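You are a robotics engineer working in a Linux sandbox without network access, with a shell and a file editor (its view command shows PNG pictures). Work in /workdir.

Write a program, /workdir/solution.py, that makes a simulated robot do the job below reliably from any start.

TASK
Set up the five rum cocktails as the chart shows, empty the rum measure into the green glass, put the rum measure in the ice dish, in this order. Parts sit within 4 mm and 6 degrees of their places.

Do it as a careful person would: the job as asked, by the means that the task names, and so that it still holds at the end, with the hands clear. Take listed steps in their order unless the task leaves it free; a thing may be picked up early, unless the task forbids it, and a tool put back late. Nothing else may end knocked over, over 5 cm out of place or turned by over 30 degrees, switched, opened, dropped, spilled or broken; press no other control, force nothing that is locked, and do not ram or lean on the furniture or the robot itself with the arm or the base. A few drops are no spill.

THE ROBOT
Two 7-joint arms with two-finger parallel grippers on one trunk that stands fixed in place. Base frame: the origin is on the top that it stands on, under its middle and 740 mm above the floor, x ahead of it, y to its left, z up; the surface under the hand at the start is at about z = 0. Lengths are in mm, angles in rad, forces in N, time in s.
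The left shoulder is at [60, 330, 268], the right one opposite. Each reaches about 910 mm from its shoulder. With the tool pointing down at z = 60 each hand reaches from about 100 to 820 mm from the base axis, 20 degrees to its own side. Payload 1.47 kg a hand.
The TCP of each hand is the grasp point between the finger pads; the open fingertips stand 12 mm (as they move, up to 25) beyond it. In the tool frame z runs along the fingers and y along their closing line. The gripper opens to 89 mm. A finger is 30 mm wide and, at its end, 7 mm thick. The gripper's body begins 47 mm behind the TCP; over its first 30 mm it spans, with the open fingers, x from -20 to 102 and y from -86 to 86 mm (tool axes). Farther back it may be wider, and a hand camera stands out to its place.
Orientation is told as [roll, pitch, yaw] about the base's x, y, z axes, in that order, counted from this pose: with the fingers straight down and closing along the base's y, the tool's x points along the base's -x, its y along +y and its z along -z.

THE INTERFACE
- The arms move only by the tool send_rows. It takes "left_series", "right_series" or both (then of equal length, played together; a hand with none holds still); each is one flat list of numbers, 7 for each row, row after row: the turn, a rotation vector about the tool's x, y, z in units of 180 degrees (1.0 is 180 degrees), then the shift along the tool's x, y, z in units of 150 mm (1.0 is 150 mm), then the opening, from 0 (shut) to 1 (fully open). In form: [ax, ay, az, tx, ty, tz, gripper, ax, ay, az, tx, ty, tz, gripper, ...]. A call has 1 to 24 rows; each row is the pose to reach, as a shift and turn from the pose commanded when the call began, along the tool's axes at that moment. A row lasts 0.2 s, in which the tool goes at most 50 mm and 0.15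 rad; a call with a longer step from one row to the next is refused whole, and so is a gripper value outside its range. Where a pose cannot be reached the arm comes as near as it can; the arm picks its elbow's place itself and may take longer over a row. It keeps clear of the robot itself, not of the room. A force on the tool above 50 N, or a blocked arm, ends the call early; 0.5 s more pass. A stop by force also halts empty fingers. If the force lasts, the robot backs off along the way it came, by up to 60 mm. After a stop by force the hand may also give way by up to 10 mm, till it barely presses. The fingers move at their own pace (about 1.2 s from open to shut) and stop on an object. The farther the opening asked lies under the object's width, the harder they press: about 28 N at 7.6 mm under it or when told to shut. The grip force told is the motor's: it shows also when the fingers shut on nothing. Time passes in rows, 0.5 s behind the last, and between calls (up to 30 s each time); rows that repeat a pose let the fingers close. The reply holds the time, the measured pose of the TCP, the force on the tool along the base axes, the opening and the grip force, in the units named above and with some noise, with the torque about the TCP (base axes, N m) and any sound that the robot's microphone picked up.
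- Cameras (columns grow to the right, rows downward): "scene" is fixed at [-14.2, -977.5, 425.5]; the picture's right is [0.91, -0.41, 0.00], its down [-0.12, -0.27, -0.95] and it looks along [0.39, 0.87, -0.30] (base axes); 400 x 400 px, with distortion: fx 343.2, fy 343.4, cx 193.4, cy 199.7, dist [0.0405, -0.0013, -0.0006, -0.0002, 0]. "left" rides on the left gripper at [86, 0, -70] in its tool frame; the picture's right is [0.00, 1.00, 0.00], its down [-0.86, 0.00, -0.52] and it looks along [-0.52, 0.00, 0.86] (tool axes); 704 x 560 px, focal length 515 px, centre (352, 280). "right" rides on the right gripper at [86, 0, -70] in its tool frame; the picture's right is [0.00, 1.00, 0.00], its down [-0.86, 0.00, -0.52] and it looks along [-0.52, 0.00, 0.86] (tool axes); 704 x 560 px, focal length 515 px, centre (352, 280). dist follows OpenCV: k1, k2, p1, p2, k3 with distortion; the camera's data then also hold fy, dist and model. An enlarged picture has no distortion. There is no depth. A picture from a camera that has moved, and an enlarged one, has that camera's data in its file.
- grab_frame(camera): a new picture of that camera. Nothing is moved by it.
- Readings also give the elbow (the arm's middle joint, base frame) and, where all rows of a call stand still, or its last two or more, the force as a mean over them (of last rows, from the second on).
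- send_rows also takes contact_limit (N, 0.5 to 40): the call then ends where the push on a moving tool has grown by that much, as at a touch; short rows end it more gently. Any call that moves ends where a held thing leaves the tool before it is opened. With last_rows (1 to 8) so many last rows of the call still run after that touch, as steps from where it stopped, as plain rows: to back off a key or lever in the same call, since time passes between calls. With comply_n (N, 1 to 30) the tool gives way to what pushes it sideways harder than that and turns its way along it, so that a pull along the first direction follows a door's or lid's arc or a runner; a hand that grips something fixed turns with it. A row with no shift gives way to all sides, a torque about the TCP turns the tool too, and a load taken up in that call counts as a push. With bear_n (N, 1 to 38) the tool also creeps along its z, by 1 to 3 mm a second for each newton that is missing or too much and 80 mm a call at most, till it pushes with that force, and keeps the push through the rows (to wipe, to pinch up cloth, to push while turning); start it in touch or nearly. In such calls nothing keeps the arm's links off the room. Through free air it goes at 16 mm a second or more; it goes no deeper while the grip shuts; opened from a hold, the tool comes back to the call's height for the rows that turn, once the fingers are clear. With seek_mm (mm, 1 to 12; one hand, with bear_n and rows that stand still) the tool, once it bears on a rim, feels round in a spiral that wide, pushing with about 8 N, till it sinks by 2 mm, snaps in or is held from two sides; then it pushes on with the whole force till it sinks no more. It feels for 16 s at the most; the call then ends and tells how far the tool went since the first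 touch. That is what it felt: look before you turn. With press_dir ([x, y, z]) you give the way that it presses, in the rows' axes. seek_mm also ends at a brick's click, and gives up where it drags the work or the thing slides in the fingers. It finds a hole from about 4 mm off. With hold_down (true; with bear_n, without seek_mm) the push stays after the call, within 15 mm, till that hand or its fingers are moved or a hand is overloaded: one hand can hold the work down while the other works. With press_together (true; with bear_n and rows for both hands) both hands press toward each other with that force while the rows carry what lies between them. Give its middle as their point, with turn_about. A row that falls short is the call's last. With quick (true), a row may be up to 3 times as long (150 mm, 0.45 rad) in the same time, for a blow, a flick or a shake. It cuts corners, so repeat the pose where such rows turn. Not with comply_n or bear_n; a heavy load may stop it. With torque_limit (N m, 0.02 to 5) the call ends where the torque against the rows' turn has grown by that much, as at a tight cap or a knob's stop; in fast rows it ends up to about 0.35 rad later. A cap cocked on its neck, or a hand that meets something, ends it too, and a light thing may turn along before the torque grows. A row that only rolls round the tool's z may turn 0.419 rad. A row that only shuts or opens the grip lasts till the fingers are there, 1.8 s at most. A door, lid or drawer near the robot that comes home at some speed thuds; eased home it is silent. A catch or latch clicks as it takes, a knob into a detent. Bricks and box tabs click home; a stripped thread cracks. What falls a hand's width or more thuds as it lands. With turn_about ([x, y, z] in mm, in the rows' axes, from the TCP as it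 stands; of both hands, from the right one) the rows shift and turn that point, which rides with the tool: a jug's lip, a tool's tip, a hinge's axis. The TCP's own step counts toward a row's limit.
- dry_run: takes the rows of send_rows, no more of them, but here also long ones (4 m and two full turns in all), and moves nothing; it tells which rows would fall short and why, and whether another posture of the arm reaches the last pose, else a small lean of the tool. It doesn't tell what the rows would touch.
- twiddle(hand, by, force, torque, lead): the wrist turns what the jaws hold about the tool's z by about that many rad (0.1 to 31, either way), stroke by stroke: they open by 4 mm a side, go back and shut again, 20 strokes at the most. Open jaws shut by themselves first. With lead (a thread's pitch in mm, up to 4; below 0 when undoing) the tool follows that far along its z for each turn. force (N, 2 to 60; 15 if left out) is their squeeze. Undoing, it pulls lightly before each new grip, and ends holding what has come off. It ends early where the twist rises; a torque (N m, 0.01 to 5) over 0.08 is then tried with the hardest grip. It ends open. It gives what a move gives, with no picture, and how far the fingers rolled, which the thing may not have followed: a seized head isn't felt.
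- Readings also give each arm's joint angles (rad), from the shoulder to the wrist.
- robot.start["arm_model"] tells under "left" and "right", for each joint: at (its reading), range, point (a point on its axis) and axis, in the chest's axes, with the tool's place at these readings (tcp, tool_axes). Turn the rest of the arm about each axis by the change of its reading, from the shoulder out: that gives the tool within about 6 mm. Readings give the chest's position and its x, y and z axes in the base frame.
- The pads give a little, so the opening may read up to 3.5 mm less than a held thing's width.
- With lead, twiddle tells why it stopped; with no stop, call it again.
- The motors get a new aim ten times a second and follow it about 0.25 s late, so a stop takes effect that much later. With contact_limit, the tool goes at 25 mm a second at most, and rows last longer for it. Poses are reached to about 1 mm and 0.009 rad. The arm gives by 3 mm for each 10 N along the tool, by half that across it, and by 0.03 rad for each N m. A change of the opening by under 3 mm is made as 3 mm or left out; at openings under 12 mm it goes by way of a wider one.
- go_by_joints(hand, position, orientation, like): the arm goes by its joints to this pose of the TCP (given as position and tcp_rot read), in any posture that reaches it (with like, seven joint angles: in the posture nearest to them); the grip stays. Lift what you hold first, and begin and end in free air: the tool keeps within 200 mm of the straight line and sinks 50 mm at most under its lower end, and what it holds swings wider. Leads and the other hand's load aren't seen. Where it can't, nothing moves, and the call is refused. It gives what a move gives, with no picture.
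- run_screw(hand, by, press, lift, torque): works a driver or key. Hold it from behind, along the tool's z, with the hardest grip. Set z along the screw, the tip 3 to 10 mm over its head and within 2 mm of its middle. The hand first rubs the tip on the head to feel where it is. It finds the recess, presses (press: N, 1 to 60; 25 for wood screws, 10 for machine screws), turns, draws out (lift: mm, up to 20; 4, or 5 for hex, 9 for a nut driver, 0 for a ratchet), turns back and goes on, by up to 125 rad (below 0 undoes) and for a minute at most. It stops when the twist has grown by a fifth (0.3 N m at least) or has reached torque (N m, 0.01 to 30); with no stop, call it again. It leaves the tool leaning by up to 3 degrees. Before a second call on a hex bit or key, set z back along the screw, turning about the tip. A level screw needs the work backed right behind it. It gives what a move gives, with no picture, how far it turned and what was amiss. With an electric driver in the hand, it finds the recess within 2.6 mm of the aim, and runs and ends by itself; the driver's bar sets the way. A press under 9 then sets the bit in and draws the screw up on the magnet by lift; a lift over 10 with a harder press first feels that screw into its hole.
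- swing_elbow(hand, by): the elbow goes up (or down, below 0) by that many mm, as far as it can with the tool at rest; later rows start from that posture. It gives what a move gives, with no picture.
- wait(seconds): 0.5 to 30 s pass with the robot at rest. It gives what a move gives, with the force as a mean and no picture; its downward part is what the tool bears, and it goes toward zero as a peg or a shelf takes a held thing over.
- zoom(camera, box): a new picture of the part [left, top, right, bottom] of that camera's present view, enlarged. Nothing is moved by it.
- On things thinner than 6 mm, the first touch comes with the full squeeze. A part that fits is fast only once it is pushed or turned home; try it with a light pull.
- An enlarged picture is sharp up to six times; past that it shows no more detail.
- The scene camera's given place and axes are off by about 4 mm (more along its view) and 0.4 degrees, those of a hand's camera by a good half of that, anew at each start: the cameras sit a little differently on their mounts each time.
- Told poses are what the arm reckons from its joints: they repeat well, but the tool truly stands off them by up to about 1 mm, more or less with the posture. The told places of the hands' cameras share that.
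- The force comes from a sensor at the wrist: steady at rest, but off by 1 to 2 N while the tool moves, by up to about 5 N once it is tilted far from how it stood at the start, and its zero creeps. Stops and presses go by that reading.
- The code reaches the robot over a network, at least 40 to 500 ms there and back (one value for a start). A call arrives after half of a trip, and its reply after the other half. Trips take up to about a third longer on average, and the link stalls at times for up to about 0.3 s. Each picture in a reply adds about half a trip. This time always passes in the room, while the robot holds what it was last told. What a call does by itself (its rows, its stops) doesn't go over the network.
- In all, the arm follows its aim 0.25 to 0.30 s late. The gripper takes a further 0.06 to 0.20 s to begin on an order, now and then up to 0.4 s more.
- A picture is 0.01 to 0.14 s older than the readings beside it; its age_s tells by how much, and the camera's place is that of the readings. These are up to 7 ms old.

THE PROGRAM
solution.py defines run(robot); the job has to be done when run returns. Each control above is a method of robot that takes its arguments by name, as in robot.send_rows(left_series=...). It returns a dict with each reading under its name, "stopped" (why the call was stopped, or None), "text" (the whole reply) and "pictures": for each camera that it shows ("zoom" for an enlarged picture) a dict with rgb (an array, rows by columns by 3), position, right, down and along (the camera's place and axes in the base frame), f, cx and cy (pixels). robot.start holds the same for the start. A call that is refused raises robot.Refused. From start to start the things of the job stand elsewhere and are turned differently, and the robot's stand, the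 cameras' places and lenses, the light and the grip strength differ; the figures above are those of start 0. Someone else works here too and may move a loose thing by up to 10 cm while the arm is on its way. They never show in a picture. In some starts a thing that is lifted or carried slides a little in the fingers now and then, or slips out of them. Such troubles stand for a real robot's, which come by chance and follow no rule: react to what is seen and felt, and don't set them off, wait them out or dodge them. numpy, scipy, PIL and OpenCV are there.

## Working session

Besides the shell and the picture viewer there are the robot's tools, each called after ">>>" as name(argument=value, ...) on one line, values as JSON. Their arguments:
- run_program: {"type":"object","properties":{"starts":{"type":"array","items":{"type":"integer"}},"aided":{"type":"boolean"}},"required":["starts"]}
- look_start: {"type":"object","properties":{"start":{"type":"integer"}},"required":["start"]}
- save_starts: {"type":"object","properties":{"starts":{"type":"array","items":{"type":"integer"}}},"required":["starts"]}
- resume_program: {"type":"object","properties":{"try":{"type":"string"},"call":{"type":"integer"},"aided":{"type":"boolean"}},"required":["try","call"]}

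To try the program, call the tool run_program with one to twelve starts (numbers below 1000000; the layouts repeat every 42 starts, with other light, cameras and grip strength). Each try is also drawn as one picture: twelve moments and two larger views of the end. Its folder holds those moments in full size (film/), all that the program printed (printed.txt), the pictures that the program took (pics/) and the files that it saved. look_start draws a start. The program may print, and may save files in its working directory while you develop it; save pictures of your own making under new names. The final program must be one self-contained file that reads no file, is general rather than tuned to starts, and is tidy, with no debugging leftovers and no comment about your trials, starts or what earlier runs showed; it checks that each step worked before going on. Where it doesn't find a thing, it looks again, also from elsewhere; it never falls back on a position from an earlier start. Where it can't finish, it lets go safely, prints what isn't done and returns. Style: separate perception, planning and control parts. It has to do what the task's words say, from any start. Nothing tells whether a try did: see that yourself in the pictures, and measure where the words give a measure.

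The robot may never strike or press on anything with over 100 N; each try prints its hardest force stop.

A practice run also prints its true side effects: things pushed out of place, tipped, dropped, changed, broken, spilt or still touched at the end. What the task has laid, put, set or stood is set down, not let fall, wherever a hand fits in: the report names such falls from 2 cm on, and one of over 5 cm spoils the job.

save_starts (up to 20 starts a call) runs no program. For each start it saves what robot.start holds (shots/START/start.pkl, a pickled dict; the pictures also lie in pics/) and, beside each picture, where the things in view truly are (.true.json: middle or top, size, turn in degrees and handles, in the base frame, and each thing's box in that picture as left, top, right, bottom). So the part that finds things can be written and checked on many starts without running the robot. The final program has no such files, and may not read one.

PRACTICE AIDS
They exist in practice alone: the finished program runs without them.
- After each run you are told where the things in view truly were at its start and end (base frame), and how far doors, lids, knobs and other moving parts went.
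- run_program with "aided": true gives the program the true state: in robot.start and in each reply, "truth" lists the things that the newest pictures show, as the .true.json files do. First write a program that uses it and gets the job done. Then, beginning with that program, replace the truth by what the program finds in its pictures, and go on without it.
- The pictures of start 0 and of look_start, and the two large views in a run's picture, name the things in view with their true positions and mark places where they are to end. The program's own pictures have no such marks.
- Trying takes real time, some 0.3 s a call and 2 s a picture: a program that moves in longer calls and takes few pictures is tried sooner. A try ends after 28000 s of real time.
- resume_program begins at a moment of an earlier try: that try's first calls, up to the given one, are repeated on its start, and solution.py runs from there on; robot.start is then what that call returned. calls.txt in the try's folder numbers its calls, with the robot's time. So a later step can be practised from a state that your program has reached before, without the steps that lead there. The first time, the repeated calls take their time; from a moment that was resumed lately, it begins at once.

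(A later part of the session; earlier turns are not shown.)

```bash
cd /workdir; cat src/4_control.py src/9_dev.py; cat tools/build.py
```

```text
# ======================================================================================
# Control
# ======================================================================================

ROWS_PER_CALL = 24
TOUCHED = "as much as was asked"  # in the reply to a call that ended at its contact limit


class Hand:
    """One arm with its gripper and camera. It tracks the pose that it last commanded."""

    def __init__(self, robot, side):
        self.robot, self.side = robot, side
        self.arm = Arm(robot.start["arm_model"][side], np.array(robot.start["chest position"]))
        self.outward = np.sign(self.arm.shoulder[1])
        self.opening = FULL_OPENING
        self.parked = False
        self.accept(robot.start)
        picture = robot.start["pictures"][side]
        self.told_camera = self.camera = Camera.as_told(picture, self.place, self.axes)
        self.finger_pictures = [picture["rgb"]]

    # ---- readings

    def accept(self, reading):
        """Take the measured pose for the commanded one."""
        self.reading = reading
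        self.aim_place, self.aim_axes = self.place, self.axes

    def read(self, name):
        return np.array(self.reading[f"{self.side}_{name}"], float)

    @property
    def place(self):
        return self.read("position")

    @property
    def axes(self):
        return Rotation.from_euler("xyz", self.read("tcp_rot")).as_matrix() @ TOOL_DOWN

    @property
    def pose(self):
        """The commanded pose."""
        return Pose.of(self.aim_place, self.aim_axes)

    @property
    def twist(self):
        """Arm.twist of the present pose, on the side of the range where the wrist really is."""
        roll = self.arm.roll_sense * self.read("joint angles")[6]
        return roll + wrap(self.arm.twist(self.pose) - roll)

    def in_tool(self, point):
        return self.axes.T @ (point - self.place)

    def in_base(self, tool_point):
        return self.place + self.axes @ tool_point

    def rest(self, seconds=0.5):
        self.reading = self.robot.wait(seconds=seconds)

    def look(self):
        """Take a picture. The first few that show the fingers wide open calibrate the camera."""
        rgb = self.robot.grab_frame(camera=self.side)["pictures"][self.side]["rgb"]
        if self.read("width") > FULL_OPENING - 0.5 and len(self.finger_pictures) < 6:
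            self.finger_pictures.append(rgb)
            self.camera = calibrated(self.told_camera, self.finger_pictures) or self.camera
        view = View(rgb, self.camera, self.place, self.axes)
        view.hide_fingers(float(self.read("width")))
        return view

    # ---- moves

    def series(self, poses):
        """The rows for the poses. Their turns run on smoothly past half a turn."""
        rows, last = [], np.zeros(3)
        for pose in poses:
            turn = Rotation.from_matrix(self.aim_axes.T @ pose.axes).as_rotvec() / np.pi
            other = turn - 2 * turn / max(np.linalg.norm(turn), 1e-9)
            last = min((turn, other), key=lambda vector: np.linalg.norm(vector - last))
            shift = self.aim_axes.T @ (pose.place - self.aim_place) / 150
            rows += [*last, *shift, self.opening / FULL_OPENING]
        return {f"{self.side}_series": [float(value) for value in rows]}

    def can_follow(self, route, then=()):
        """Ask the robot whether the route, thinned out to fit a call, and what follows is in reach."""
        stride = -(-len(route) // (ROWS_PER_CALL - len(then)))
        try:
            reply = self.robot.dry_run(**self.series([*route[::-stride][::-1], *then]))
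        except self.robot.Refused:
            return False
        return "fall short" not in reply["text"]

    def send(self, poses, **options):
        """Send one call. Returns whether it was ended by the touch that was asked for."""
        start, goal = self.aim_place, poses[-1]
        self.parked = False
        self.reading = self.robot.send_rows(**self.series(poses), **options)
        why = self.reading["stopped"]
        if not why and np.linalg.norm(self.place - goal.place) < 10:
            self.aim_place, self.aim_axes = goal.place, goal.axes
            return False
        if why and TOUCHED in why:
            line = (goal.place - start) / max(np.linalg.norm(goal.place - start), 1e-6)
            self.aim_place = start + line * (line @ (self.place - start))
            return True
        self.accept(self.reading)
        raise Trouble(why or f"the {self.side} arm fell short")

    def follow(self, poses, step=40.0, turn=0.13, **options):
        """Pass through the poses, easing in and out, by at most `step` mm and `turn` rad a row."""
        path = np.array([[*pose.place, *pose.angles] for pose in [self.pose, *poses]])
        path[:, 3] = np.unwrap(path[:, 3])
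        legs = np.diff(path, axis=0)
        effort = np.max([np.linalg.norm(legs[:, :3], axis=1) / step,
                         np.abs(legs[:, 3:]) @ [1, 0.5, 0.5] / turn,
                         np.linalg.norm(legs[:, 3:], axis=1) / turn], 0)
        clock = np.concatenate([[0], np.cumsum(effort + 1e-9)])
        calls = int(clock[-1] // (ROWS_PER_CALL - 4)) + 1
        span = clock[-1] / calls
        pace = np.array([0.4, *np.ones(int(np.ceil(max(span - 0.8, 0)))), 0.4, 0])
        for call in range(calls):
            moments = span * (call + np.cumsum(pace) / pace.sum())
            rows = np.stack([np.interp(moments, clock, column) for column in path.T], 1)
            if self.send([Pose(row[:3], *row[3:]) for row in rows], **options):
                return True
        return False

    def shift(self, by, **options):
        return self.follow([self.pose.shifted(by)], **options)

    def rise(self, height=CARRY_HEIGHT, **options):
        if self.aim_place[2] < height - 1:
            self.follow([self.pose.raised_to(height)], **options)

    def lower(self, by, limit, step=4.0):
        """Go down until the push grows by `limit`. Returns whether something was touched."""
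        return self.shift(-by * UP, step=step, contact_limit=limit)

    def settle(self, tool_point, target, within):
        """Correct the arm's small following error until a point of the tool is at the target.

        The joints ignore very small steps, so each correction is made with a little hop.
        `within` holds the tolerances along the heading, across it and in height.
        """
        frame = np.array([bearing(self.pose.heading), bearing(self.pose.heading + np.pi / 2), UP])
        for attempt in range(8):
            error = target - self.in_base(tool_point)
            if np.all(np.abs(frame @ error) < np.multiply(within, 1 + 0.1 * attempt)):
                break
            goal = self.pose.shifted(error * (1.0 if np.linalg.norm(error) > 1.2 else 0.7))
            self.send([goal.shifted(3 * UP), goal, goal, goal])

    def swing_to(self, pose, like):
        """Go to a pose with the tool straight down by the joints, in a posture like this one."""
        try:
            self.accept(self.robot.go_by_joints(
                hand=self.side, position=[float(value) for value in pose.place],
                orientation=[0.0, 0.0, float(wrap(pose.heading))], like=[float(v) for v in like]))
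        except self.robot.Refused:
            return False
        return not self.reading["stopped"]

    def set_opening(self, opening):
        self.opening = opening
        self.send([self.pose])

    def holds(self, width):
        return self.read("finger_force") > 1.0 and abs(self.read("width") - width) < 4.0


# ---- development logging
import pickle as _pickle, time as _time, traceback as _tb, dataclasses as _dc, copy as _copy
_run = run
_RESUME = None
class _Log:
    def __init__(s, robot):
        s._r=robot; s.start=robot.start; s.Refused=robot.Refused; s.log=[]; s.n=0; s.t0=_time.time(); s.spent={}
    def __getattr__(s,name):
        def call(**kw):
            t=_time.time()
            try: r=getattr(s._r,name)(**kw)
            except s.Refused as x: print('REFUSED',name,str(x)[:150]); raise
            s.n+=1
            s.spent[name]=s.spent.get(name,0)+_time.time()-t
            e={k:v for k,v in r.items() if k not in('pictures','text')}
            e['call']=name; e['kw']=kw; e['n']=s.n
            e['stack']=[(f.name,f.lineno) for f in _tb.extract_stack() if 'solution' in f.filename][2:-1]
            if name=='dry_run' or r.get('stopped'): e['text']=r['text']
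            e['pics']={c:{k:v for k,v in p.items() if k!='rgb'} for c,p in r.get('pictures',{}).items()}
            s.log.append(e)
            if r.get('stopped') and 'as much as was asked' not in r['stopped']: print('STOP',r['stopped'])
            for k in r:
                if 'sound' in k or 'heard' in k or 'micro' in k: print('SOUND',k,r[k])
            if name=='dry_run' and 'short' in r['text']: print('DRY',r['text'][r['text'].find('('):][:70])
            return r
        return call
def _freeze(b):
    return dict(things=[_dc.asdict(t) for t in b.world.things],last={k:_dc.asdict(t) for k,t in b.world.last_seen.items()},poured=b.poured,
        hands=[dict(cam=_dc.asdict(h.camera),told=_dc.asdict(h.told_camera),**{k:getattr(h,k) for k in('opening','parked','aim_place','aim_axes')}) for h in b.hands])
def _thaw(b,res):
    b.world.things=[Thing(**t) for t in res['things']]; b.world.last_seen={k:Thing(**t) for k,t in res['last'].items()}; b.poured=res['poured']
    for h,d in zip(b.hands,res['hands']):
        h.camera=Camera(**d.pop('cam')); h.told_camera=Camera(**d.pop('told')); h.finger_pictures=[0]*9; h.__dict__.update(d)
def run(robot):
    import builtins,sys
    np.set_printoptions(precision=2,suppress=True)
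    L=_Log(robot); out=[]; pr=builtins.print; points=[]; res=_pickle.loads(_RESUME) if _RESUME else None; live=[not res]
    if res:
        L.start={**res['start'],**robot.start}; L.n=res['n']
        L.start['pictures']={k:dict(rgb=0,position=np.zeros(3),right=UP,down=UP,along=UP,f=1,cx=0,cy=0) for k in('left','right')}
    f=Bartender.attempt
    def g(self,step,*a):
        key=(step.__name__,a)
        if not live[0]:
            if key!=res['key']: return True
            live[0]=True; _thaw(self,res)
        points.append(_copy.deepcopy(dict(n=L.n,key=key,**_freeze(self))))
        print('==',key[0],*a[:1])
        return f(self,step,*a)
    Bartender.attempt=g
    builtins.print=lambda *a,**k: out.append(f'[{L.n}] '+' '.join(str(x) for x in a))
    try: _run(L)
    except Exception: out.append('EXC '+' < '.join(f'{f.name}:{f.lineno}' for f in _tb.extract_tb(sys.exc_info()[2])[:1:-1])[:300]+' '+repr(sys.exc_info()[1]))
    finally:
        builtins.print=pr
        out.append(f'real {_time.time()-L.t0:.0f}s '+str({k:round(v) for k,v in L.spent.items()}))
        open('log.txt','w').write('\n'.join(out)+'\n')
        print('\n'.join(o[:200] for o in [o for o in out[:-2] if 'Trouble' in o or 'STOP' in o][:3]+out[-2:-1]))
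        _pickle.dump({'start':{k:v for k,v in L.start.items() if k!='pictures'},'log':L.log,'points':points},open('log.pkl','wb'))
"""build.py stub|dev|final [out] [RUNDIR CALL]  (resume at the step that began after CALL)"""
import sys,pickle
mode=sys.argv[1]
parts={'dev':['1_facts','2a_core','2b_find','3_planning','4_control','5_job','9_dev'],
       'final':['1_facts','2a_core','2b_find','3_planning','4_control','5_job']}[mode]
out=sys.argv[2] if len(sys.argv)>2 and sys.argv[2]!='-' else '/workdir/solution.py'
s=''.join(open(f'/workdir/src/{p}.py').read() for p in parts)
if mode=='final': s=''.join(l for l in s.splitlines(True) if '#dev' not in l)
if len(sys.argv)>3:
    d=pickle.load(open(sys.argv[3]+'/log.pkl','rb'))
    p=[p for p in d['points'] if p['n']==int(sys.argv[4])][0]
    p['start']={k:d['start'][k] for k in('arm_model','chest position')}
    s=s.replace('_RESUME = None','_RESUME = '+repr(pickle.dumps(p)))
open(out,'w').write(s)
```

```bash
cd /workdir; cat src/5_job.py
```

```text
# ======================================================================================
# The job
# ======================================================================================

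PARKED_JOINTS = (0.43, -1.13, -0.92, 1.96, -0.88, 1.92, 0.87)  # elbow back and out of the way
GENTLY = dict(step=18.0, turn=0.09)
SURVEYS = (  # the spots of the left half over which the camera is held, and its height there
    ([(330, 70), (280, 270), (340, 470), (290, 660)], 520),
    ([(240, 100), (400, 200), (220, 420), (400, 560), (260, 700)], 440),
)
TRIES = 6


@dataclass
class Grasp:
    """A thing in a hand, or about to be."""

    hand: Hand
    thing: Thing
    hold: Hold
    tilt: float
    foot: np.ndarray  # of the thing, in the tool's axes
    ways: list  # for each stage that is to come
    taken_at: Pose = None

    def look(self):
        """A view that leaves out the held thing."""
        view = self.hand.look()
        body = body_of(self.thing) @ aimed(0, self.tilt).axes
        view.hide(self.hand.place + (self.foot + body) @ self.hand.axes.T)
        return view


class Bartender:
    def __init__(self, robot):
        self.hands = [Hand(robot, "left"), Hand(robot, "right")]
        self.world = World()
        self.grasp = None  # of what is being carried
        self.poured = False

    # ---- getting about

    def find_route(self, hand, ways, room):
        """The first of the best ways that the robot agrees to, and the route to it."""
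        for way in ways[:8]:
            onward = way.poses[1:] + [way.poses[-1].shifted(-6 * UP)]
            found = routes(hand.arm, room, hand.pose, hand.twist, way.poses[0], hand.opening)
            for route in found[:2]:
                if hand.can_follow(route, onward):
                    return way, route
        return None, None

    def travel(self, hand, ways, room, **speed):
        """Go to the first pose of one of the ways, and return that way's poses."""
        hand.rise(**speed)
        way, route = self.find_route(hand, ways, room)
        if way is None:
            raise Trouble(f"the {hand.side} hand finds no way there")
        hand.follow(route, **speed)
        return way.poses

    def swing(self, hand, pose, like):
        """Swing an empty hand by the joints; that is done high up and away from the charts."""
        hand.rise()
        x, y, z = hand.aim_place
        if z > 300 and x < 420 and hand.swing_to(pose, like):
            return True
        for place in ([np.clip(x, 330, 400), y, 330], [370, hand.outward * 200, 330],
                      [350, hand.outward * 450, 360]):
            twist = np.clip(hand.twist, -2.6, 2.6)
            way = Way([Pose(np.array(place, float), hand.arm.azimuth(place) + np.pi + twist)])
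            route = self.find_route(hand, [way], Room(self.world))[1]
            if route:
                hand.follow(route)
                if hand.swing_to(pose, like):
                    return True
        return False

    def park(self, hand):
        if not hand.parked:
            spot = Pose(np.array([160.0, hand.outward * 700, 340.0]), -hand.outward * 1.8)
            hand.parked = self.swing(hand, spot, PARKED_JOINTS)
            print("park refused") if not hand.parked else 0  #dev

    def make_ready(self, hand):
        """Get the other arm out of the way, and this arm's elbow up."""
        for other in self.hands:
            if other is not hand:
                self.park(other)
        if hand.parked or abs(hand.read("joint angles")[2]) > 0.9:
            place = np.array([350.0, hand.outward * 130, 320.0])
            pose = Pose(place, hand.arm.azimuth(place) + np.pi)
            self.swing(hand, pose, hand.arm.postures([pose])[0][0])
            hand.parked = False
        hand.rise()

    def arrange(self, things, stages):
        """Choose which of the things to take, with which hand and how, so that all the stages
        after the pick are in reach too. A stage maps an arm, a room, a hold and a tilt to ways."""
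        hold = hold_for(things[0].kind)
        plans = []
        for tilt, thing, hand in product(hold.tilts, things, self.hands):
            room = Room(self.world, [thing])
            ways = [ways_to(hand.arm, room, hold, tilt, thing.foot, thing.yaw)]
            for stage in stages:
                ways.append(ways[-1] and stage(hand.arm, room, hold, tilt))
            if all(ways):
                merit = min(stage[0].merit for stage in ways) - abs(abs(tilt) - hold.tilts[0])
                plans.append((merit + 0.1 * (not hand.parked), hand, thing, tilt, ways, room))
        for _, hand, thing, tilt, ways, room in sorted(plans, key=lambda plan: -plan[0])[:10]:
            self.make_ready(hand)
            agreed = []
            for stage in ways[::-1]:
                way = self.find_route(hand, stage, room)[0]
                if way is None:
                    break
                agreed.insert(0, [way] + [other for other in stage if other is not way])
            else:
                print("plan", hand.side, tilt, round(_, 2))  #dev
                return Grasp(hand, thing, hold, tilt, hold.foot(tilt), agreed)
        raise Trouble(f"neither hand can do it with the {things[0].name} where it is")

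    # ---- looking

    def look_at(self, point, distance, tilt=CAMERA_SLANT, headings=ANY_HEADING):
        """A view of a point by the hand on its side, else by the other; none if neither can."""
        room = Room(self.world)
        for hand in sorted(self.hands, key=lambda hand: -hand.outward * point[1]):
            ways = ways_to_look(hand.arm, room, point, distance, tilt, headings)
            if ways:
                self.make_ready(hand)
                route = self.find_route(hand, ways, room)[1]
                if route:
                    hand.opening = FULL_OPENING
                    hand.follow(route)
                    return [hand.look()]
        return []

    def look_around(self, near):
        """Yield sets of views with the area that they cover: first about a place, if one is
        given, then of the whole counter."""
        if near is not None:
            area = at_height(near, 0), 140.0
            views = self.look_at(area[0], 430)
            yield views, area
            yield [view for tilt in (0.2, 0.9) for view in self.look_at(area[0], 400, tilt)] + views, area
        for spots, height in SURVEYS:
            yield [view for side in (1, -1) for x, y in spots for view in self.look_at(
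                np.array([x, side * y, 0.0]), height, headings=[side * np.pi / 2])], COUNTER

    def find(self, *names):
        """Make sure that it is known where things of these names are."""
        world = self.world

        def missing():
            return [name for name in names if not (
                world.loose(name) if name in HOLDERS else world.get(name))]

        if missing():
            name = missing()[0]
            was = world.last_seen.get(name) or world.get(HOLDERS.get(name))
            for views, area in self.look_around(was and was.foot):
                if views:
                    complete(world, views, area)
                print("found", "; ".join(f"{t.name} {t.foot[0]:.0f} {t.foot[1]:.0f} {np.degrees(t.yaw):.0f}" for t in world.things if not t.served))  #dev
                if not missing():
                    return
            raise Trouble(f"there is no sign of the {' or the '.join(missing())}")

    def confirm(self, view, thing):
        """Correct a thing's place by a close view, if that has it in sight."""
        if in_sight(view, thing) < (0.08 if thing.kind == "board" else 0.3):
            print("  out of sight", thing.name, round(in_sight(view, thing), 2))  #dev
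            return
        found = locate(view, thing)
        if found is None:
            self.world.forget(self.world.get(HOLDERS.get(thing.kind)) or thing)
            raise Trouble(f"the {thing.name} is not where it was")
        thing.foot, thing.yaw = found.foot, found.yaw

    # ---- taking and setting down

    def take(self, name, stages, **speed):
        grasp = self.arrange(self.world.loose(name), stages)
        hand, thing, hold = grasp.hand, grasp.thing, grasp.hold
        hand.set_opening(hold.opening)
        heading = self.travel(hand, grasp.ways.pop(0), Room(self.world, [thing]))[-1].heading

        def grip():
            turn = 0 if hold.turns is None else wrap(thing.yaw - heading, hold.turns[1])
            return aimed(heading + turn * (len(hold.turns) <= 4), grasp.tilt).bringing(grasp.foot, thing.foot)

        for _ in range(2):
            view = hand.look()
            self.confirm(view, thing)
            hand.follow([hovering(grip(), hold.opening, thing.outline[3])])
        kind = fruit_kind(view, thing) if thing.kind in FRUIT_SIZES else thing.kind
        if kind != thing.kind:
            self.world.rename(thing, kind)
            raise Trouble(f"that is no {name} but {kind}")
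        if hand.lower(hand.aim_place[2] - grip().place[2], 4):
            self.world.forget(thing)
            raise Trouble(f"the fingers met something on the way to the {name}")
        hand.settle(grasp.foot, thing.foot, (1.0, 0.6, 0.7))
        for squeeze in hold.squeezes:
            hand.set_opening(squeeze)
            if hand.holds(hold.width):
                break
            hand.set_opening(hold.opening)
        else:
            self.world.forget(thing)
            raise Trouble(f"the {name} is not in the fingers")
        grasp.foot, grasp.taken_at = hand.in_tool(thing.foot) * [1, 0, 1], hand.pose
        self.grasp = grasp
        hand.look()  #dev
        hand.shift(18 * UP, step=6)
        hand.rise(**speed)
        hand.look()  #dev
        return grasp

    def bring(self, grasp, **speed):
        room = Room(self.world, [grasp.thing])
        return self.travel(grasp.hand, grasp.ways.pop(0), room, **speed)

    def hover(self, grasp, foot, **speed):
        pose = aimed(grasp.hand.pose.heading, grasp.tilt)
        grasp.hand.follow([pose.bringing(grasp.foot, foot)], **speed)

    def insert(self, grasp, seat, depth, offsets, within, limit):
        """Lower the held thing by `depth` into its seat. Where it lands on an edge instead, try
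        again at the next of the offsets."""
        hand = grasp.hand
        for offset in offsets:
            hand.settle(grasp.foot, seat + offset + (depth + 3.5) * UP, within)
            above = hand.pose
            touched = hand.lower(hand.in_base(grasp.foot)[2] - seat[2] + limit, limit, limit)
            print("  insert", offset, touched, hand.in_base(grasp.foot) - seat, hand.read("contact_force"))  #dev
            if hand.in_base(grasp.foot)[2] < seat[2] + 4.5:
                return
            hand.follow([above], step=5)
        raise Trouble(f"the {grasp.thing.name} does not go into its place")

    def let_go(self, grasp, foot, opening, lift):
        """Open the fingers and draw them up and off the thing, which is now at `foot`."""
        grasp.hand.set_opening(opening)
        grasp.thing.foot, self.grasp = foot, None
        grasp.hand.shift(lift * UP, step=12)

    def put_back(self, grasp):
        hand, thing = grasp.hand, grasp.thing
        ways = [Way(from_above(grasp.taken_at))]
        self.travel(hand, ways, Room(self.world, [thing]), **GENTLY)
        hand.follow([grasp.taken_at.shifted(30 * UP)], **GENTLY)
        hand.lower(31, 2, 3)
        self.let_go(grasp, thing.foot, grasp.hold.opening, 50)

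    def recover(self):
        """After a mishap, get the hands empty and up."""
        grasp = self.grasp
        if grasp and grasp.hand.holds(grasp.hold.width):
            self.put_back(grasp)
        elif grasp:
            grasp.thing.foot, self.grasp = grasp.hand.in_base(grasp.foot), None
            self.world.forget(grasp.thing)
            grasp.hand.rest(1.5)
            grasp.hand.look()  #dev
        for hand in self.hands:
            hand.rise()

    # ---- the steps

    def place_glass(self, colour):
        world = self.world
        self.find(*STANDING)
        board = world.get("board")
        grasp = self.take(f"{colour} glass", [lambda *how: ways_to(*how, world.well(colour), 0)])
        hand, glass = grasp.hand, grasp.thing
        self.bring(grasp)
        for _ in range(2):
            view = grasp.look()
            for other in world.things:
                if other.served:
                    view.hide(other.foot + body_of(other))
            self.confirm(view, board)
            self.hover(grasp, world.well(colour) + 20 * UP)
        offsets = [np.zeros(3)] + [radius * bearing(hand.pose.heading + angle) for radius, count in ((1.6, 6), (3.2, 10))
                                   for angle in np.arange(count) * 2 * np.pi / count]
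        self.insert(grasp, world.well(colour), BOARD_TOP - WELL_FLOOR, offsets, (0.4, 0.4, 1.5), 3.0)
        self.let_go(grasp, world.well(colour), 70, 55)
        self.confirm(hand.look(), glass)
        if level_distance(glass.foot, world.well(colour)) > 3.5:
            raise Trouble("the glass is not in its well")
        glass.served = True

    def add_ice(self, colour, turn):
        world = self.world
        self.find(*STANDING, "ice")
        glass, yaw = world.get(f"{colour} glass"), world.get("board").yaw + turn

        def release(tilt):
            """The place of the ice when the fingers' lowest corner is just over the rim."""
            corner = (15 - 12 * abs(tilt)) * np.sin(abs(tilt))
            return glass.foot + (GLASS_HEIGHT + 1.5 + corner - hold_for("ice").height) * UP

        grasp = self.take("ice", [lambda arm, room, hold, tilt: ways_to(
            arm, Room(world, [glass]), hold, tilt, release(tilt), yaw)])
        hand = grasp.hand
        self.bring(grasp)
        for _ in range(2):
            self.confirm(grasp.look(), glass)
            self.hover(grasp, glass.foot + (GLASS_HEIGHT + 10) * UP)
        above = glass.foot + (GLASS_HEIGHT + 6) * UP
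        hand.settle(grasp.foot, above, (0.8, 0.8, 1.0))
        if hand.lower(above[2] - release(grasp.tilt)[2], 2, 3):
            print("  touched", hand.in_base(grasp.foot) - release(grasp.tilt))  #dev
            if hand.in_base(grasp.foot)[2] > release(grasp.tilt)[2] + 8:
                raise Trouble("the ice does not go into the glass")
            hand.shift(1.0 * UP)
        self.let_go(grasp, glass.foot + GLASS_FLOOR * UP, 35, 45)
        grasp.thing.served = True
        hand.look()  #dev
        hand.follow([hand.pose.shifted(75 * bearing(hand.pose.heading) + 20 * UP)]) if hand.can_follow([hand.pose.shifted(75 * bearing(hand.pose.heading) + 20 * UP)]) else 0  #dev
        hand.look()  #dev

    def garnish(self, colour, kind):
        world = self.world
        self.find(*STANDING, kind)
        glass, yaw = world.get(f"{colour} glass"), world.get("board").yaw + FRUIT_BEARING
        slit = FRUIT_SIZES[kind][2]

        def seat():
            return glass.foot + RIM_RADIUS * bearing(yaw) + (GLASS_HEIGHT - slit) * UP

        grasp = self.take(kind, [lambda arm, room, hold, tilt: ways_to(
            arm, Room(world, [glass]), hold, tilt, seat(), yaw)])
        hand, fruit = grasp.hand, grasp.thing
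        self.bring(grasp)
        for _ in range(2):
            self.confirm(grasp.look(), glass)
            self.hover(grasp, seat() + (slit + 9) * UP)
        offsets = [shift * bearing(yaw) for shift in (0, -1, 1, -2, 2, -3, 3, -4, 4)]
        self.insert(grasp, seat(), slit, offsets, (0.3, 0.8, 1.0), 1.5)
        hand.look()  #dev
        self.let_go(grasp, seat(), grasp.hold.opening, 28)
        fruit.yaw, fruit.served = yaw, True
        if not locate(hand.look(), fruit):
            print("NOT ON RIM")  #dev

    def add_rum(self):
        world = self.world
        self.find(*STANDING)
        glass, dish = world.get("green glass"), world.get("dish")
        stages = [lambda *how: ways_to_pour(*how, glass),
                  lambda *how: ways_to(*how, dish.point(0, 0, DISH_FLOOR), 0)]
        grasp = self.take("measure", stages[self.poured:], **GENTLY)
        hand = grasp.hand
        if not self.poured:
            poses = self.bring(grasp, **GENTLY)
            was = glass.foot
            self.confirm(grasp.look(), glass)
            poses = [pose.shifted(glass.foot - was) for pose in poses]
            hand.follow(poses[1:2], **GENTLY)
            hand.look()  #dev
            hand.follow(poses[2:], step=6, turn=0.04)
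            hand.rest(3)
            self.poured = True
            hand.follow(poses[-2:0:-1], step=15, turn=0.1)
            hand.look()  #dev
        self.bring(grasp)
        for _ in range(2):
            self.confirm(grasp.look(), dish)
            floor = dish.point(0, 0, DISH_FLOOR)
            self.hover(grasp, floor + 24 * UP)
        self.insert(grasp, floor, 10, [np.zeros(3)], (0.8, 0.8, 2), 2.5)
        self.let_go(grasp, floor, grasp.hold.opening, 50)
        self.confirm(hand.look(), grasp.thing)

    def attempt(self, step, *arguments):
        """Do a step, beginning it anew after a mishap. Returns whether it got done."""
        for _ in range(TRIES):
            try:
                self.recover()
                step(*arguments)
                return True
            except Trouble as trouble:
                print(f"Trouble: {trouble}.")
        return False

    def serve(self):
        steps = [(f"put the {colour} glass on the board", self.place_glass, colour)
                 for colour in COLOURS]
        steps += [(f"put ice into the {colour} glass", self.add_ice, colour, turn)
                  for colour, _, turn in CHART if turn is not None]
        steps += [(f"put the {kind} on the {colour} glass", self.garnish, colour, kind)
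                  for colour, kind, _ in CHART]
        steps += [("pour the rum and put the measure into the dish", self.add_rum)]
        while steps and self.attempt(*steps[0][1:]):
            steps.pop(0)
        self.attempt(lambda: [self.park(hand) for hand in self.hands])
        print("Not done: " + "; ".join(step[0] for step in steps) if steps else "All done.")


def run(robot):
    Bartender(robot).serve()
```

```bash
cd /workdir; cat tools/pz.py; cat tools/inhand.py; cat /tmp/t17.py /tmp/t18.py /tmp/t19.py /tmp/t12.py; ls runs | tail -30
```

```text
"""perception test helpers"""
import sys,types,glob,pickle,json,cv2,numpy as np
sys.path.insert(0,'/workdir/tools')
from data import frames,picture
from mont import mont
np.set_printoptions(precision=2,suppress=True,linewidth=170)
def load(*parts):
    S=types.ModuleType('S');sys.modules['S']=S
    src=''.join(open(f'/workdir/src/{p}.py').read() for p in parts)
    open('/tmp/S.py','w').write(src)
    exec(compile(src,'/tmp/S.py','exec'),S.__dict__);return S
def tool_of(S,r,side):
    return np.array(r[side+'_position'],float),S.Rotation.from_euler('xyz',r[side+'_tcp_rot']).as_matrix()@S.TOOL_DOWN
def view_of(S,fr,cam=None):
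    p=picture(fr);t=tool_of(S,fr['r'],fr['side'])
    v=S.View(p['rgb'],cam or S.Camera.as_told(p,*t),*t);v.hide_fingers(fr['width']);return v
def start_view(S,n,side,cal=True):
    d=pickle.load(open(f'/workdir/shots/{n}/start.pkl','rb'))
    p={k:(np.array(v) if isinstance(v,(list,tuple)) else v) for k,v in d['pictures'][side].items()}
    t=tool_of(S,d,side);c=S.Camera.as_told(p,*t)
    if cal: c=S.calibrated(c,[p['rgb']])
    v=S.View(p['rgb'],c,*t);v.hide_fingers(d[side+'_width'])
    v.truth=json.load(open(glob.glob(f'/workdir/shots/{n}/pics/*{side}.true.json')[0]));return v
def load_run(S,run):
    F=frames('/workdir/runs/'+run);cams={}
    for side in('left','right'):
        G=[f for f in F if f['side']==side and f['step'] and f['step'][0]=='survey' and f['width']>88]
        cams[side]=S.calibrated(S.Camera.as_told(picture(G[0]),*tool_of(S,G[0]['r'],side)),[picture(f)['rgb'] for f in G])
    for f in F: f['view']=lambda f=f: view_of(S,f,cams[f['side']])
    return F,cams
RUNS=['024_start26','024_start5','024_start8','024_start17','020_start0','020_start2']
def draw(view,solids=(),origin=None,axes=None,im=None,col=(0,255,0),k=1):
    if im is None:
        im=cv2.resize((view.rgb*(0.6+0.4*view.clear[...,None])).astype(np.uint8)[:,:,::-1],None,fx=k,fy=k,interpolation=cv2.INTER_CUBIC)
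    if solids:
        P=view.outline([(origin+c@axes.T,s) for c,s in solids])[0]
        for u in (view.project(P)+0.5)*k-0.5: cv2.circle(im,(int(u[0]*8),int(u[1]*8)),8,col,-1,cv2.LINE_AA,3)
    return im
def rect(v,o,u,w,hu,hw,s,grid=10):
    a=np.arange(-hu*s,hu*s+1)/s;b=np.arange(-hw*s,hw*s+1)/s
    P=np.array(o,float)+a[None,:,None]*np.array(u)+b[::-1,None,None]*np.array(w)
    uv=v.project(P).astype(np.float32)
    im=np.clip(cv2.remap(v.rgb,uv,None,cv2.INTER_CUBIC),0,255).astype(np.uint8)[:,:,::-1].copy()
    if grid:
        ov=im.copy()
        for x in range(-int(hu//grid)*grid,int(hu)+1,grid): cv2.line(ov,(int((x+hu)*s),0),(int((x+hu)*s),9999),(255,255,0) if x else (255,0,255),1)
        for y in range(-int(hw//grid)*grid,int(hw)+1,grid): cv2.line(ov,(0,int((hw-y)*s)),(9999,int((hw-y)*s)),(255,255,0) if y else (255,0,255),1)
        im=cv2.addWeighted(im,.6,ov,.4,0)
    return im
def tr(f,name): return [t for t in f['truth'] if t['name'].startswith(name)]
NAMES={'glass':'glass','measure':'rum measure','board':'tasting board','dish':'dish','rack':'garnish rack','ice':'ice block'}
def truths(T,kind):
    """list of (foot,yaw,name) from truth entries"""
    out={}
    for t in T:
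        n=t['name']
        if n==NAMES.get(kind) or (kind=='glass' and n.endswith('glass')) or n.startswith(kind+' w'):
            p=np.array([*t.get('centre',t.get('top'))[:2],t.get('foot_top_z',[0])[0]],float)
            out[tuple(p)]=(p,np.radians(t['yaw']),n)
        if kind=='rack' and n=='orange wheel' and t['foot_top_z'][0]==5 and not any(x['name']=='garnish rack' for x in T):
            a=np.radians(t['yaw']);p=np.array([t['centre'][0]+68*np.sin(a),t['centre'][1]-68*np.cos(a),0]);out[tuple(p)]=(p,a,'rack')
    return list(out.values())
def load_sets(S):
    out=[]
    for a,d,t in pickle.load(open('/tmp/sets.pkl','rb')):
        v=S.View.__new__(S.View);v.__dict__.update(d);v.camera=S.Camera(**d['camera'])
        out.append((a,v,t['things'] if isinstance(t,dict) else t))
    return out
def wake(v):
    import copy
    w=copy.copy(v);w.rgb=v.rgb.astype(np.float32);w.clear=v.clear.astype(np.float32);return w
def open_run(S,run):
    run=run if '/' in run else '/workdir/runs/'+run
    F=frames(run);pts=pickle.load(open(run+'/log.pkl','rb'))['points']
    cams={s:S.Camera(**h['cam']) for s,h in zip(('left','right'),pts[-1]['hands'])}
    for f in F: f['view']=lambda f=f: view_of(S,f,cams[f['side']])
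    return {f['n']:f for f in F}
def grid(ims,cols,path='/tmp/o.png',k=1):
    ims=[cv2.resize(i,None,fx=k,fy=k,interpolation=cv2.INTER_AREA) for i in ims] if k!=1 else list(ims)
    ims+=[ims[0]*0]*(-len(ims)%cols)
    cv2.imwrite(path,np.vstack([np.hstack(ims[i:i+cols]) for i in range(0,len(ims),cols)]))
def nearest_truth(f,words):
    tcp=np.array(f['r'][f['side']+'_position'])
    t=min((t for t in f['truth'] if 'centre' in t and any(w in t['name'] for w in words)),key=lambda t:np.hypot(*(np.array(t['centre'])-tcp)[:2]))
    return t,np.array([*t['centre'][:2],t['foot_top_z'][0]],float),np.radians(t['yaw'])
def crop(im,v,p,w,h,k=1):
    u=((v.project(np.array(p,float))+0.5)*k).astype(int);im=cv2.copyMakeBorder(im,h,h,w,w,0)
    x,y=np.clip(u[0],0,704*k),np.clip(u[1],0,560*k)
    return im[y+h//2:y+h//2+h,x+w//2:x+w//2+w].copy()
"""inhand.py RUN [thr]: true pose of held things in the tool frame at each picture; prints changes"""
import sys;sys.path.insert(0,'/workdir/tools')
from pz import *
S=load('1_facts')
def held(f):
    tcp,T=tool_of(S,f['r'],f['side'])
    if f['r'][f['side']+'_finger_force']<1 or not f['truth']: return None
    c=[(np.linalg.norm(np.array(t['centre'])-tcp),t) for t in f['truth'] if 'centre' in t and t['size'][0]<70]
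    if not c: return None
    d,t=min(c,key=lambda x:x[0])
    if d>60: return None
    return t,T.T@(np.array(t['centre'])-tcp),S.Pose.of(tcp,T)
if __name__=='__main__':
  for run in sys.argv[2:]:
    thr=float(sys.argv[1]);first={}
    for f in frames(run):
        h=held(f)
        if not h: continue
        t,c,p=h;key=(f['step'],t['name'])
        c0=first.setdefault(key,c)
        if np.abs(c-c0).max()>=thr or (thr>0 and t['tilt']>3 and f['step'][0]!='add_rum'): print(run[5:],f['n'],f['where'][-2:],t['name'],c,'d',c-c0,'tilt',t['tilt'],f"hand {p.tilt:.2f} z{p.place[2]:.0f} w{f['width']}")
import sys,time;sys.path.insert(0,'/workdir/tools')
from pz import *
from inhand import held
S=load('1_facts','2a_core','2b_find');S.print=lambda *a:0
R={'glass':[],'measure':[]}
for run in sorted(glob.glob('/workdir/runs/02[56]_*')):
    F=open_run(S,run);L=list(F.values())
    for i,f in enumerate(L):
        if f['step'][0] not in('place_glass','add_rum') or 'take' not in f['where'] or not held(f) or held(L[i-1]): continue
        kind='glass' if f['step'][0]=='place_glass' else 'measure'
        t,foot,_=nearest_truth(f,(kind,));th=S.locate(L[i-1]['view'](),S.Thing(kind,foot*[1,1,0]))
        v0=f['view']();ft=v0.tool.T@(th.foot-v0.tcp)*[1,0,1];ax=v0.tool.T@S.upright(S.Pose.of(v0.tcp,v0.tool).heading)
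        G=[];j=i
        while j<len(L) and held(L[j]): G.append(L[j]);j+=1
        for g in ([G[0]]+G[2:] if kind=='glass' else G):
            t0=time.time();fit=S.held_fit(g['view'](),kind,ft,ax)
            rot=np.degrees(S.Rotation.from_matrix(ax.T@fit.axes).as_rotvec())
            d=ax.T@(fit.origin-ft);h=41 if kind=='glass' else 28
            dc=ax.T@(fit.origin+fit.axes[:,2]*h-ft-ax[:,2]*h);tr_=ax.T@(held(g)[1]-held(f)[1])
            R[kind].append([*d,rot[1],fit.support,*(dc-tr_)])
            if np.abs(d).max()>2.2 or np.abs(dc-tr_).max()>2.2: print(run[-7:],g['n'],kind,'foot',d,'rot',rot[:2],'s %.2f'%fit.support,'centre',dc,'true',tr_,'tilt %.2f'%held(f)[2].tilt,'%.1fs'%(time.time()-t0))
for k,v in R.items(): v=np.array(v);print(k,len(v),np.median(v,0),1.48*np.median(abs(v-np.median(v,0)),0),v[:,4].min())
import sys,time;sys.path.insert(0,'/workdir/tools')
from pz import *
from inhand import held
S=load('1_facts','2a_core','2b_find');S.print=lambda *a:0
R=[];rng=np.random.default_rng(0)
BOX=[(np.vstack([S.plate(S.RACK_HALF,5),S.plate(S.RACK_HALF,0)]),1)]
for run in sorted(glob.glob('/workdir/runs/02[56]_*')):
    F=open_run(S,run);L=list(F.values());seen=set()
    P=pickle.load(open(run+'/log.pkl','rb'))['points']
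    rack=S.Thing(**[t for t in P[1]['things'] if t['kind']=='rack'][0])
    for i,f in enumerate(L[:-2]):
        if f['step'][0]!='garnish' or 'take' not in f['where'] or f['step'] in seen: continue
        seen.add(f['step']);t,foot,yaw=nearest_truth(L[i+1],(' w',));k=t['name'].split()[0]
        if foot[2]!=5: continue
        slot=round((foot-rack.foot)@S.bearing(rack.yaw+np.pi/2)/34);p0=rack.point(0,34*slot,5);A=S.upright(rack.yaw)
        row=[(p0-foot)@A[:,0]]
        for g in L[i:i+2]:
            v=g['view']()
            for model in(S.MODELS['rack'][0],BOX):
                fit=S.align(v,model,rack.foot,A,(3,3,1,0,0,.1),(8,5,3,2,1.5));row+=[(fit.origin+fit.axes@[0,34*slot,5]-foot)@A[:,0] if fit.visible>.15 else np.nan,fit.support]
            fits=[S.fit_thing(v,S.Thing(k,p0+A@[dx,dy,0],rack.yaw)) for dx in(0,-2,2) for dy in(0,-1.5,1.5)];fit=max(fits,key=lambda f:f.support)
            row+=[(fit.origin-foot)@A[:,0],fit.support]
        R.append(row)
        if abs(row[-2])>1.3: print(run[-7:],f['n'],k,np.array(row))
R=np.array(R);print(len(R));print('survey | carry: plate s box s direct s | low: ...');print(np.nanmean(R,0));print(np.nanstd(R,0));print(np.nanmin(R,0));print(np.nanmax(R,0))
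import sys,time;sys.path.insert(0,'/workdir/tools')
from pz import *
from inhand import held
S=load('1_facts','2a_core','2b_find');S.print=lambda *a:0
for run in sorted(glob.glob('/workdir/runs/02[56]_*')):
    F=open_run(S,run);L=[f for f in F.values() if f['step'][0]=='add_rum' and held(f)];out=[]
    if not L: continue
    t,foot,_=nearest_truth(L[0],('measure',));v0=L[0]['view']();ft=v0.tool.T@(foot-v0.tcp)*[1,0,1];ax=v0.tool.T@S.upright(S.Pose.of(v0.tcp,v0.tool).heading)
    for g in L[:2]+L[4:]:
        v=g['view']();fit=S.held_fit(v,'measure',ft,ax);o,A=v.tcp+v.tool@fit.origin,v.tool@fit.axes
        sc=[S.align(v,[(S.ring(16+4.3*(z-2.5)/53.5,z),0)],o,A,(1,1,1,0,0,0),(3,2)).support for z in range(14,46,4)]
        out.append(f'{max(sc):.2f}@{14+4*np.argmax(sc)}')
    print(run[-7:],out)
import sys;sys.path.insert(0,'/workdir/tools')
from pz import *
S=load('1_facts','2a_core','2b_find');S.print=lambda *a:0
K=list(S.FRUIT_SIZES);ims=[]
runs=sorted(glob.glob('/workdir/runs/02[56]_*'))
for run in runs:
    F=open_run(S,run);G=[f for f in F.values() if 'look_at' in f['where']][:8];V=[f['view']() for f in G]
    T=[t for f in G for t in f['truth']];foot,yaw,_=truths(T,'rack')[0];rack=S.Thing('rack',foot*[1,1,0],yaw)
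    rack,_=S.refined(V,rack)
    names=[]
    for k in S.PLACES:
        p=rack.point(0,34*k);names.append(min((t for t in T if ' w' in t['name']),key=lambda t:np.hypot(*(np.array(t['centre'])-p)[:2]))['name'].split()[0])
    sc=np.zeros((5,4));W=0
    for v in V:
        fit=S.fit_thing(v,rack)
        if fit.visible<0.5 or fit.support<0.4: continue
        d=v.eye-fit.origin;side=abs(d@fit.axes[:,1])/np.linalg.norm(d)
        for i,k in enumerate(S.PLACES):
            for j,kind in enumerate(K):
                f=S.align(v,S.MODELS[kind][0],fit.origin+fit.axes@[0,34*k,5],fit.axes,(0.5,0.5,0.3,0,0,0),(2,1.5))
                sc[i,j]+=f.support*f.visible
        W+=1
        if run[-2:] in('t3','33','t4'): ims.append(cv2.resize(crop(draw(v),v,rack.point(0,0,25),130,200),None,fx=2,fy=2,interpolation=cv2.INTER_CUBIC))
    sc/=max(W,1)
    m=[sc[i,K.index(n)]-np.delete(sc[i],K.index(n)).max() for i,n in enumerate(names)]
    slots=[S.Thing(None,rack.point(0,p*34,5),rack.yaw) for p in S.PLACES]
    rind=[(x,y,44-x**2/45) for x in np.linspace(-13,13,9) for y in(-1,0,1)]
    col={n:np.median(S.colours_at(V,np.array([s.point(*a) for a in rind])),0).astype(int) for s,n in zip(slots,names)}
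    print(run[-7:],W,' '.join(f'{n[:3]} {sc[i,K.index(n)]:.2f} {x:+.2f}' for i,(n,x) in enumerate(zip(names,m))),'|',*[col[k] for k in K[1:]])
grid(ims[:12],6)
011_start3
012_start0
013_start0
014_start0
015_start0
016_start0
017_start0
018_start0
019_start0
020_start0
020_start2
021_start0
022_start0
023_start0
024_start17
024_start26
024_start5
024_start8
025_start6
025_start9
026_start1
026_start10
026_start11
026_start12
026_start13
026_start29
026_start3
026_start33
026_start4
026_start7
```

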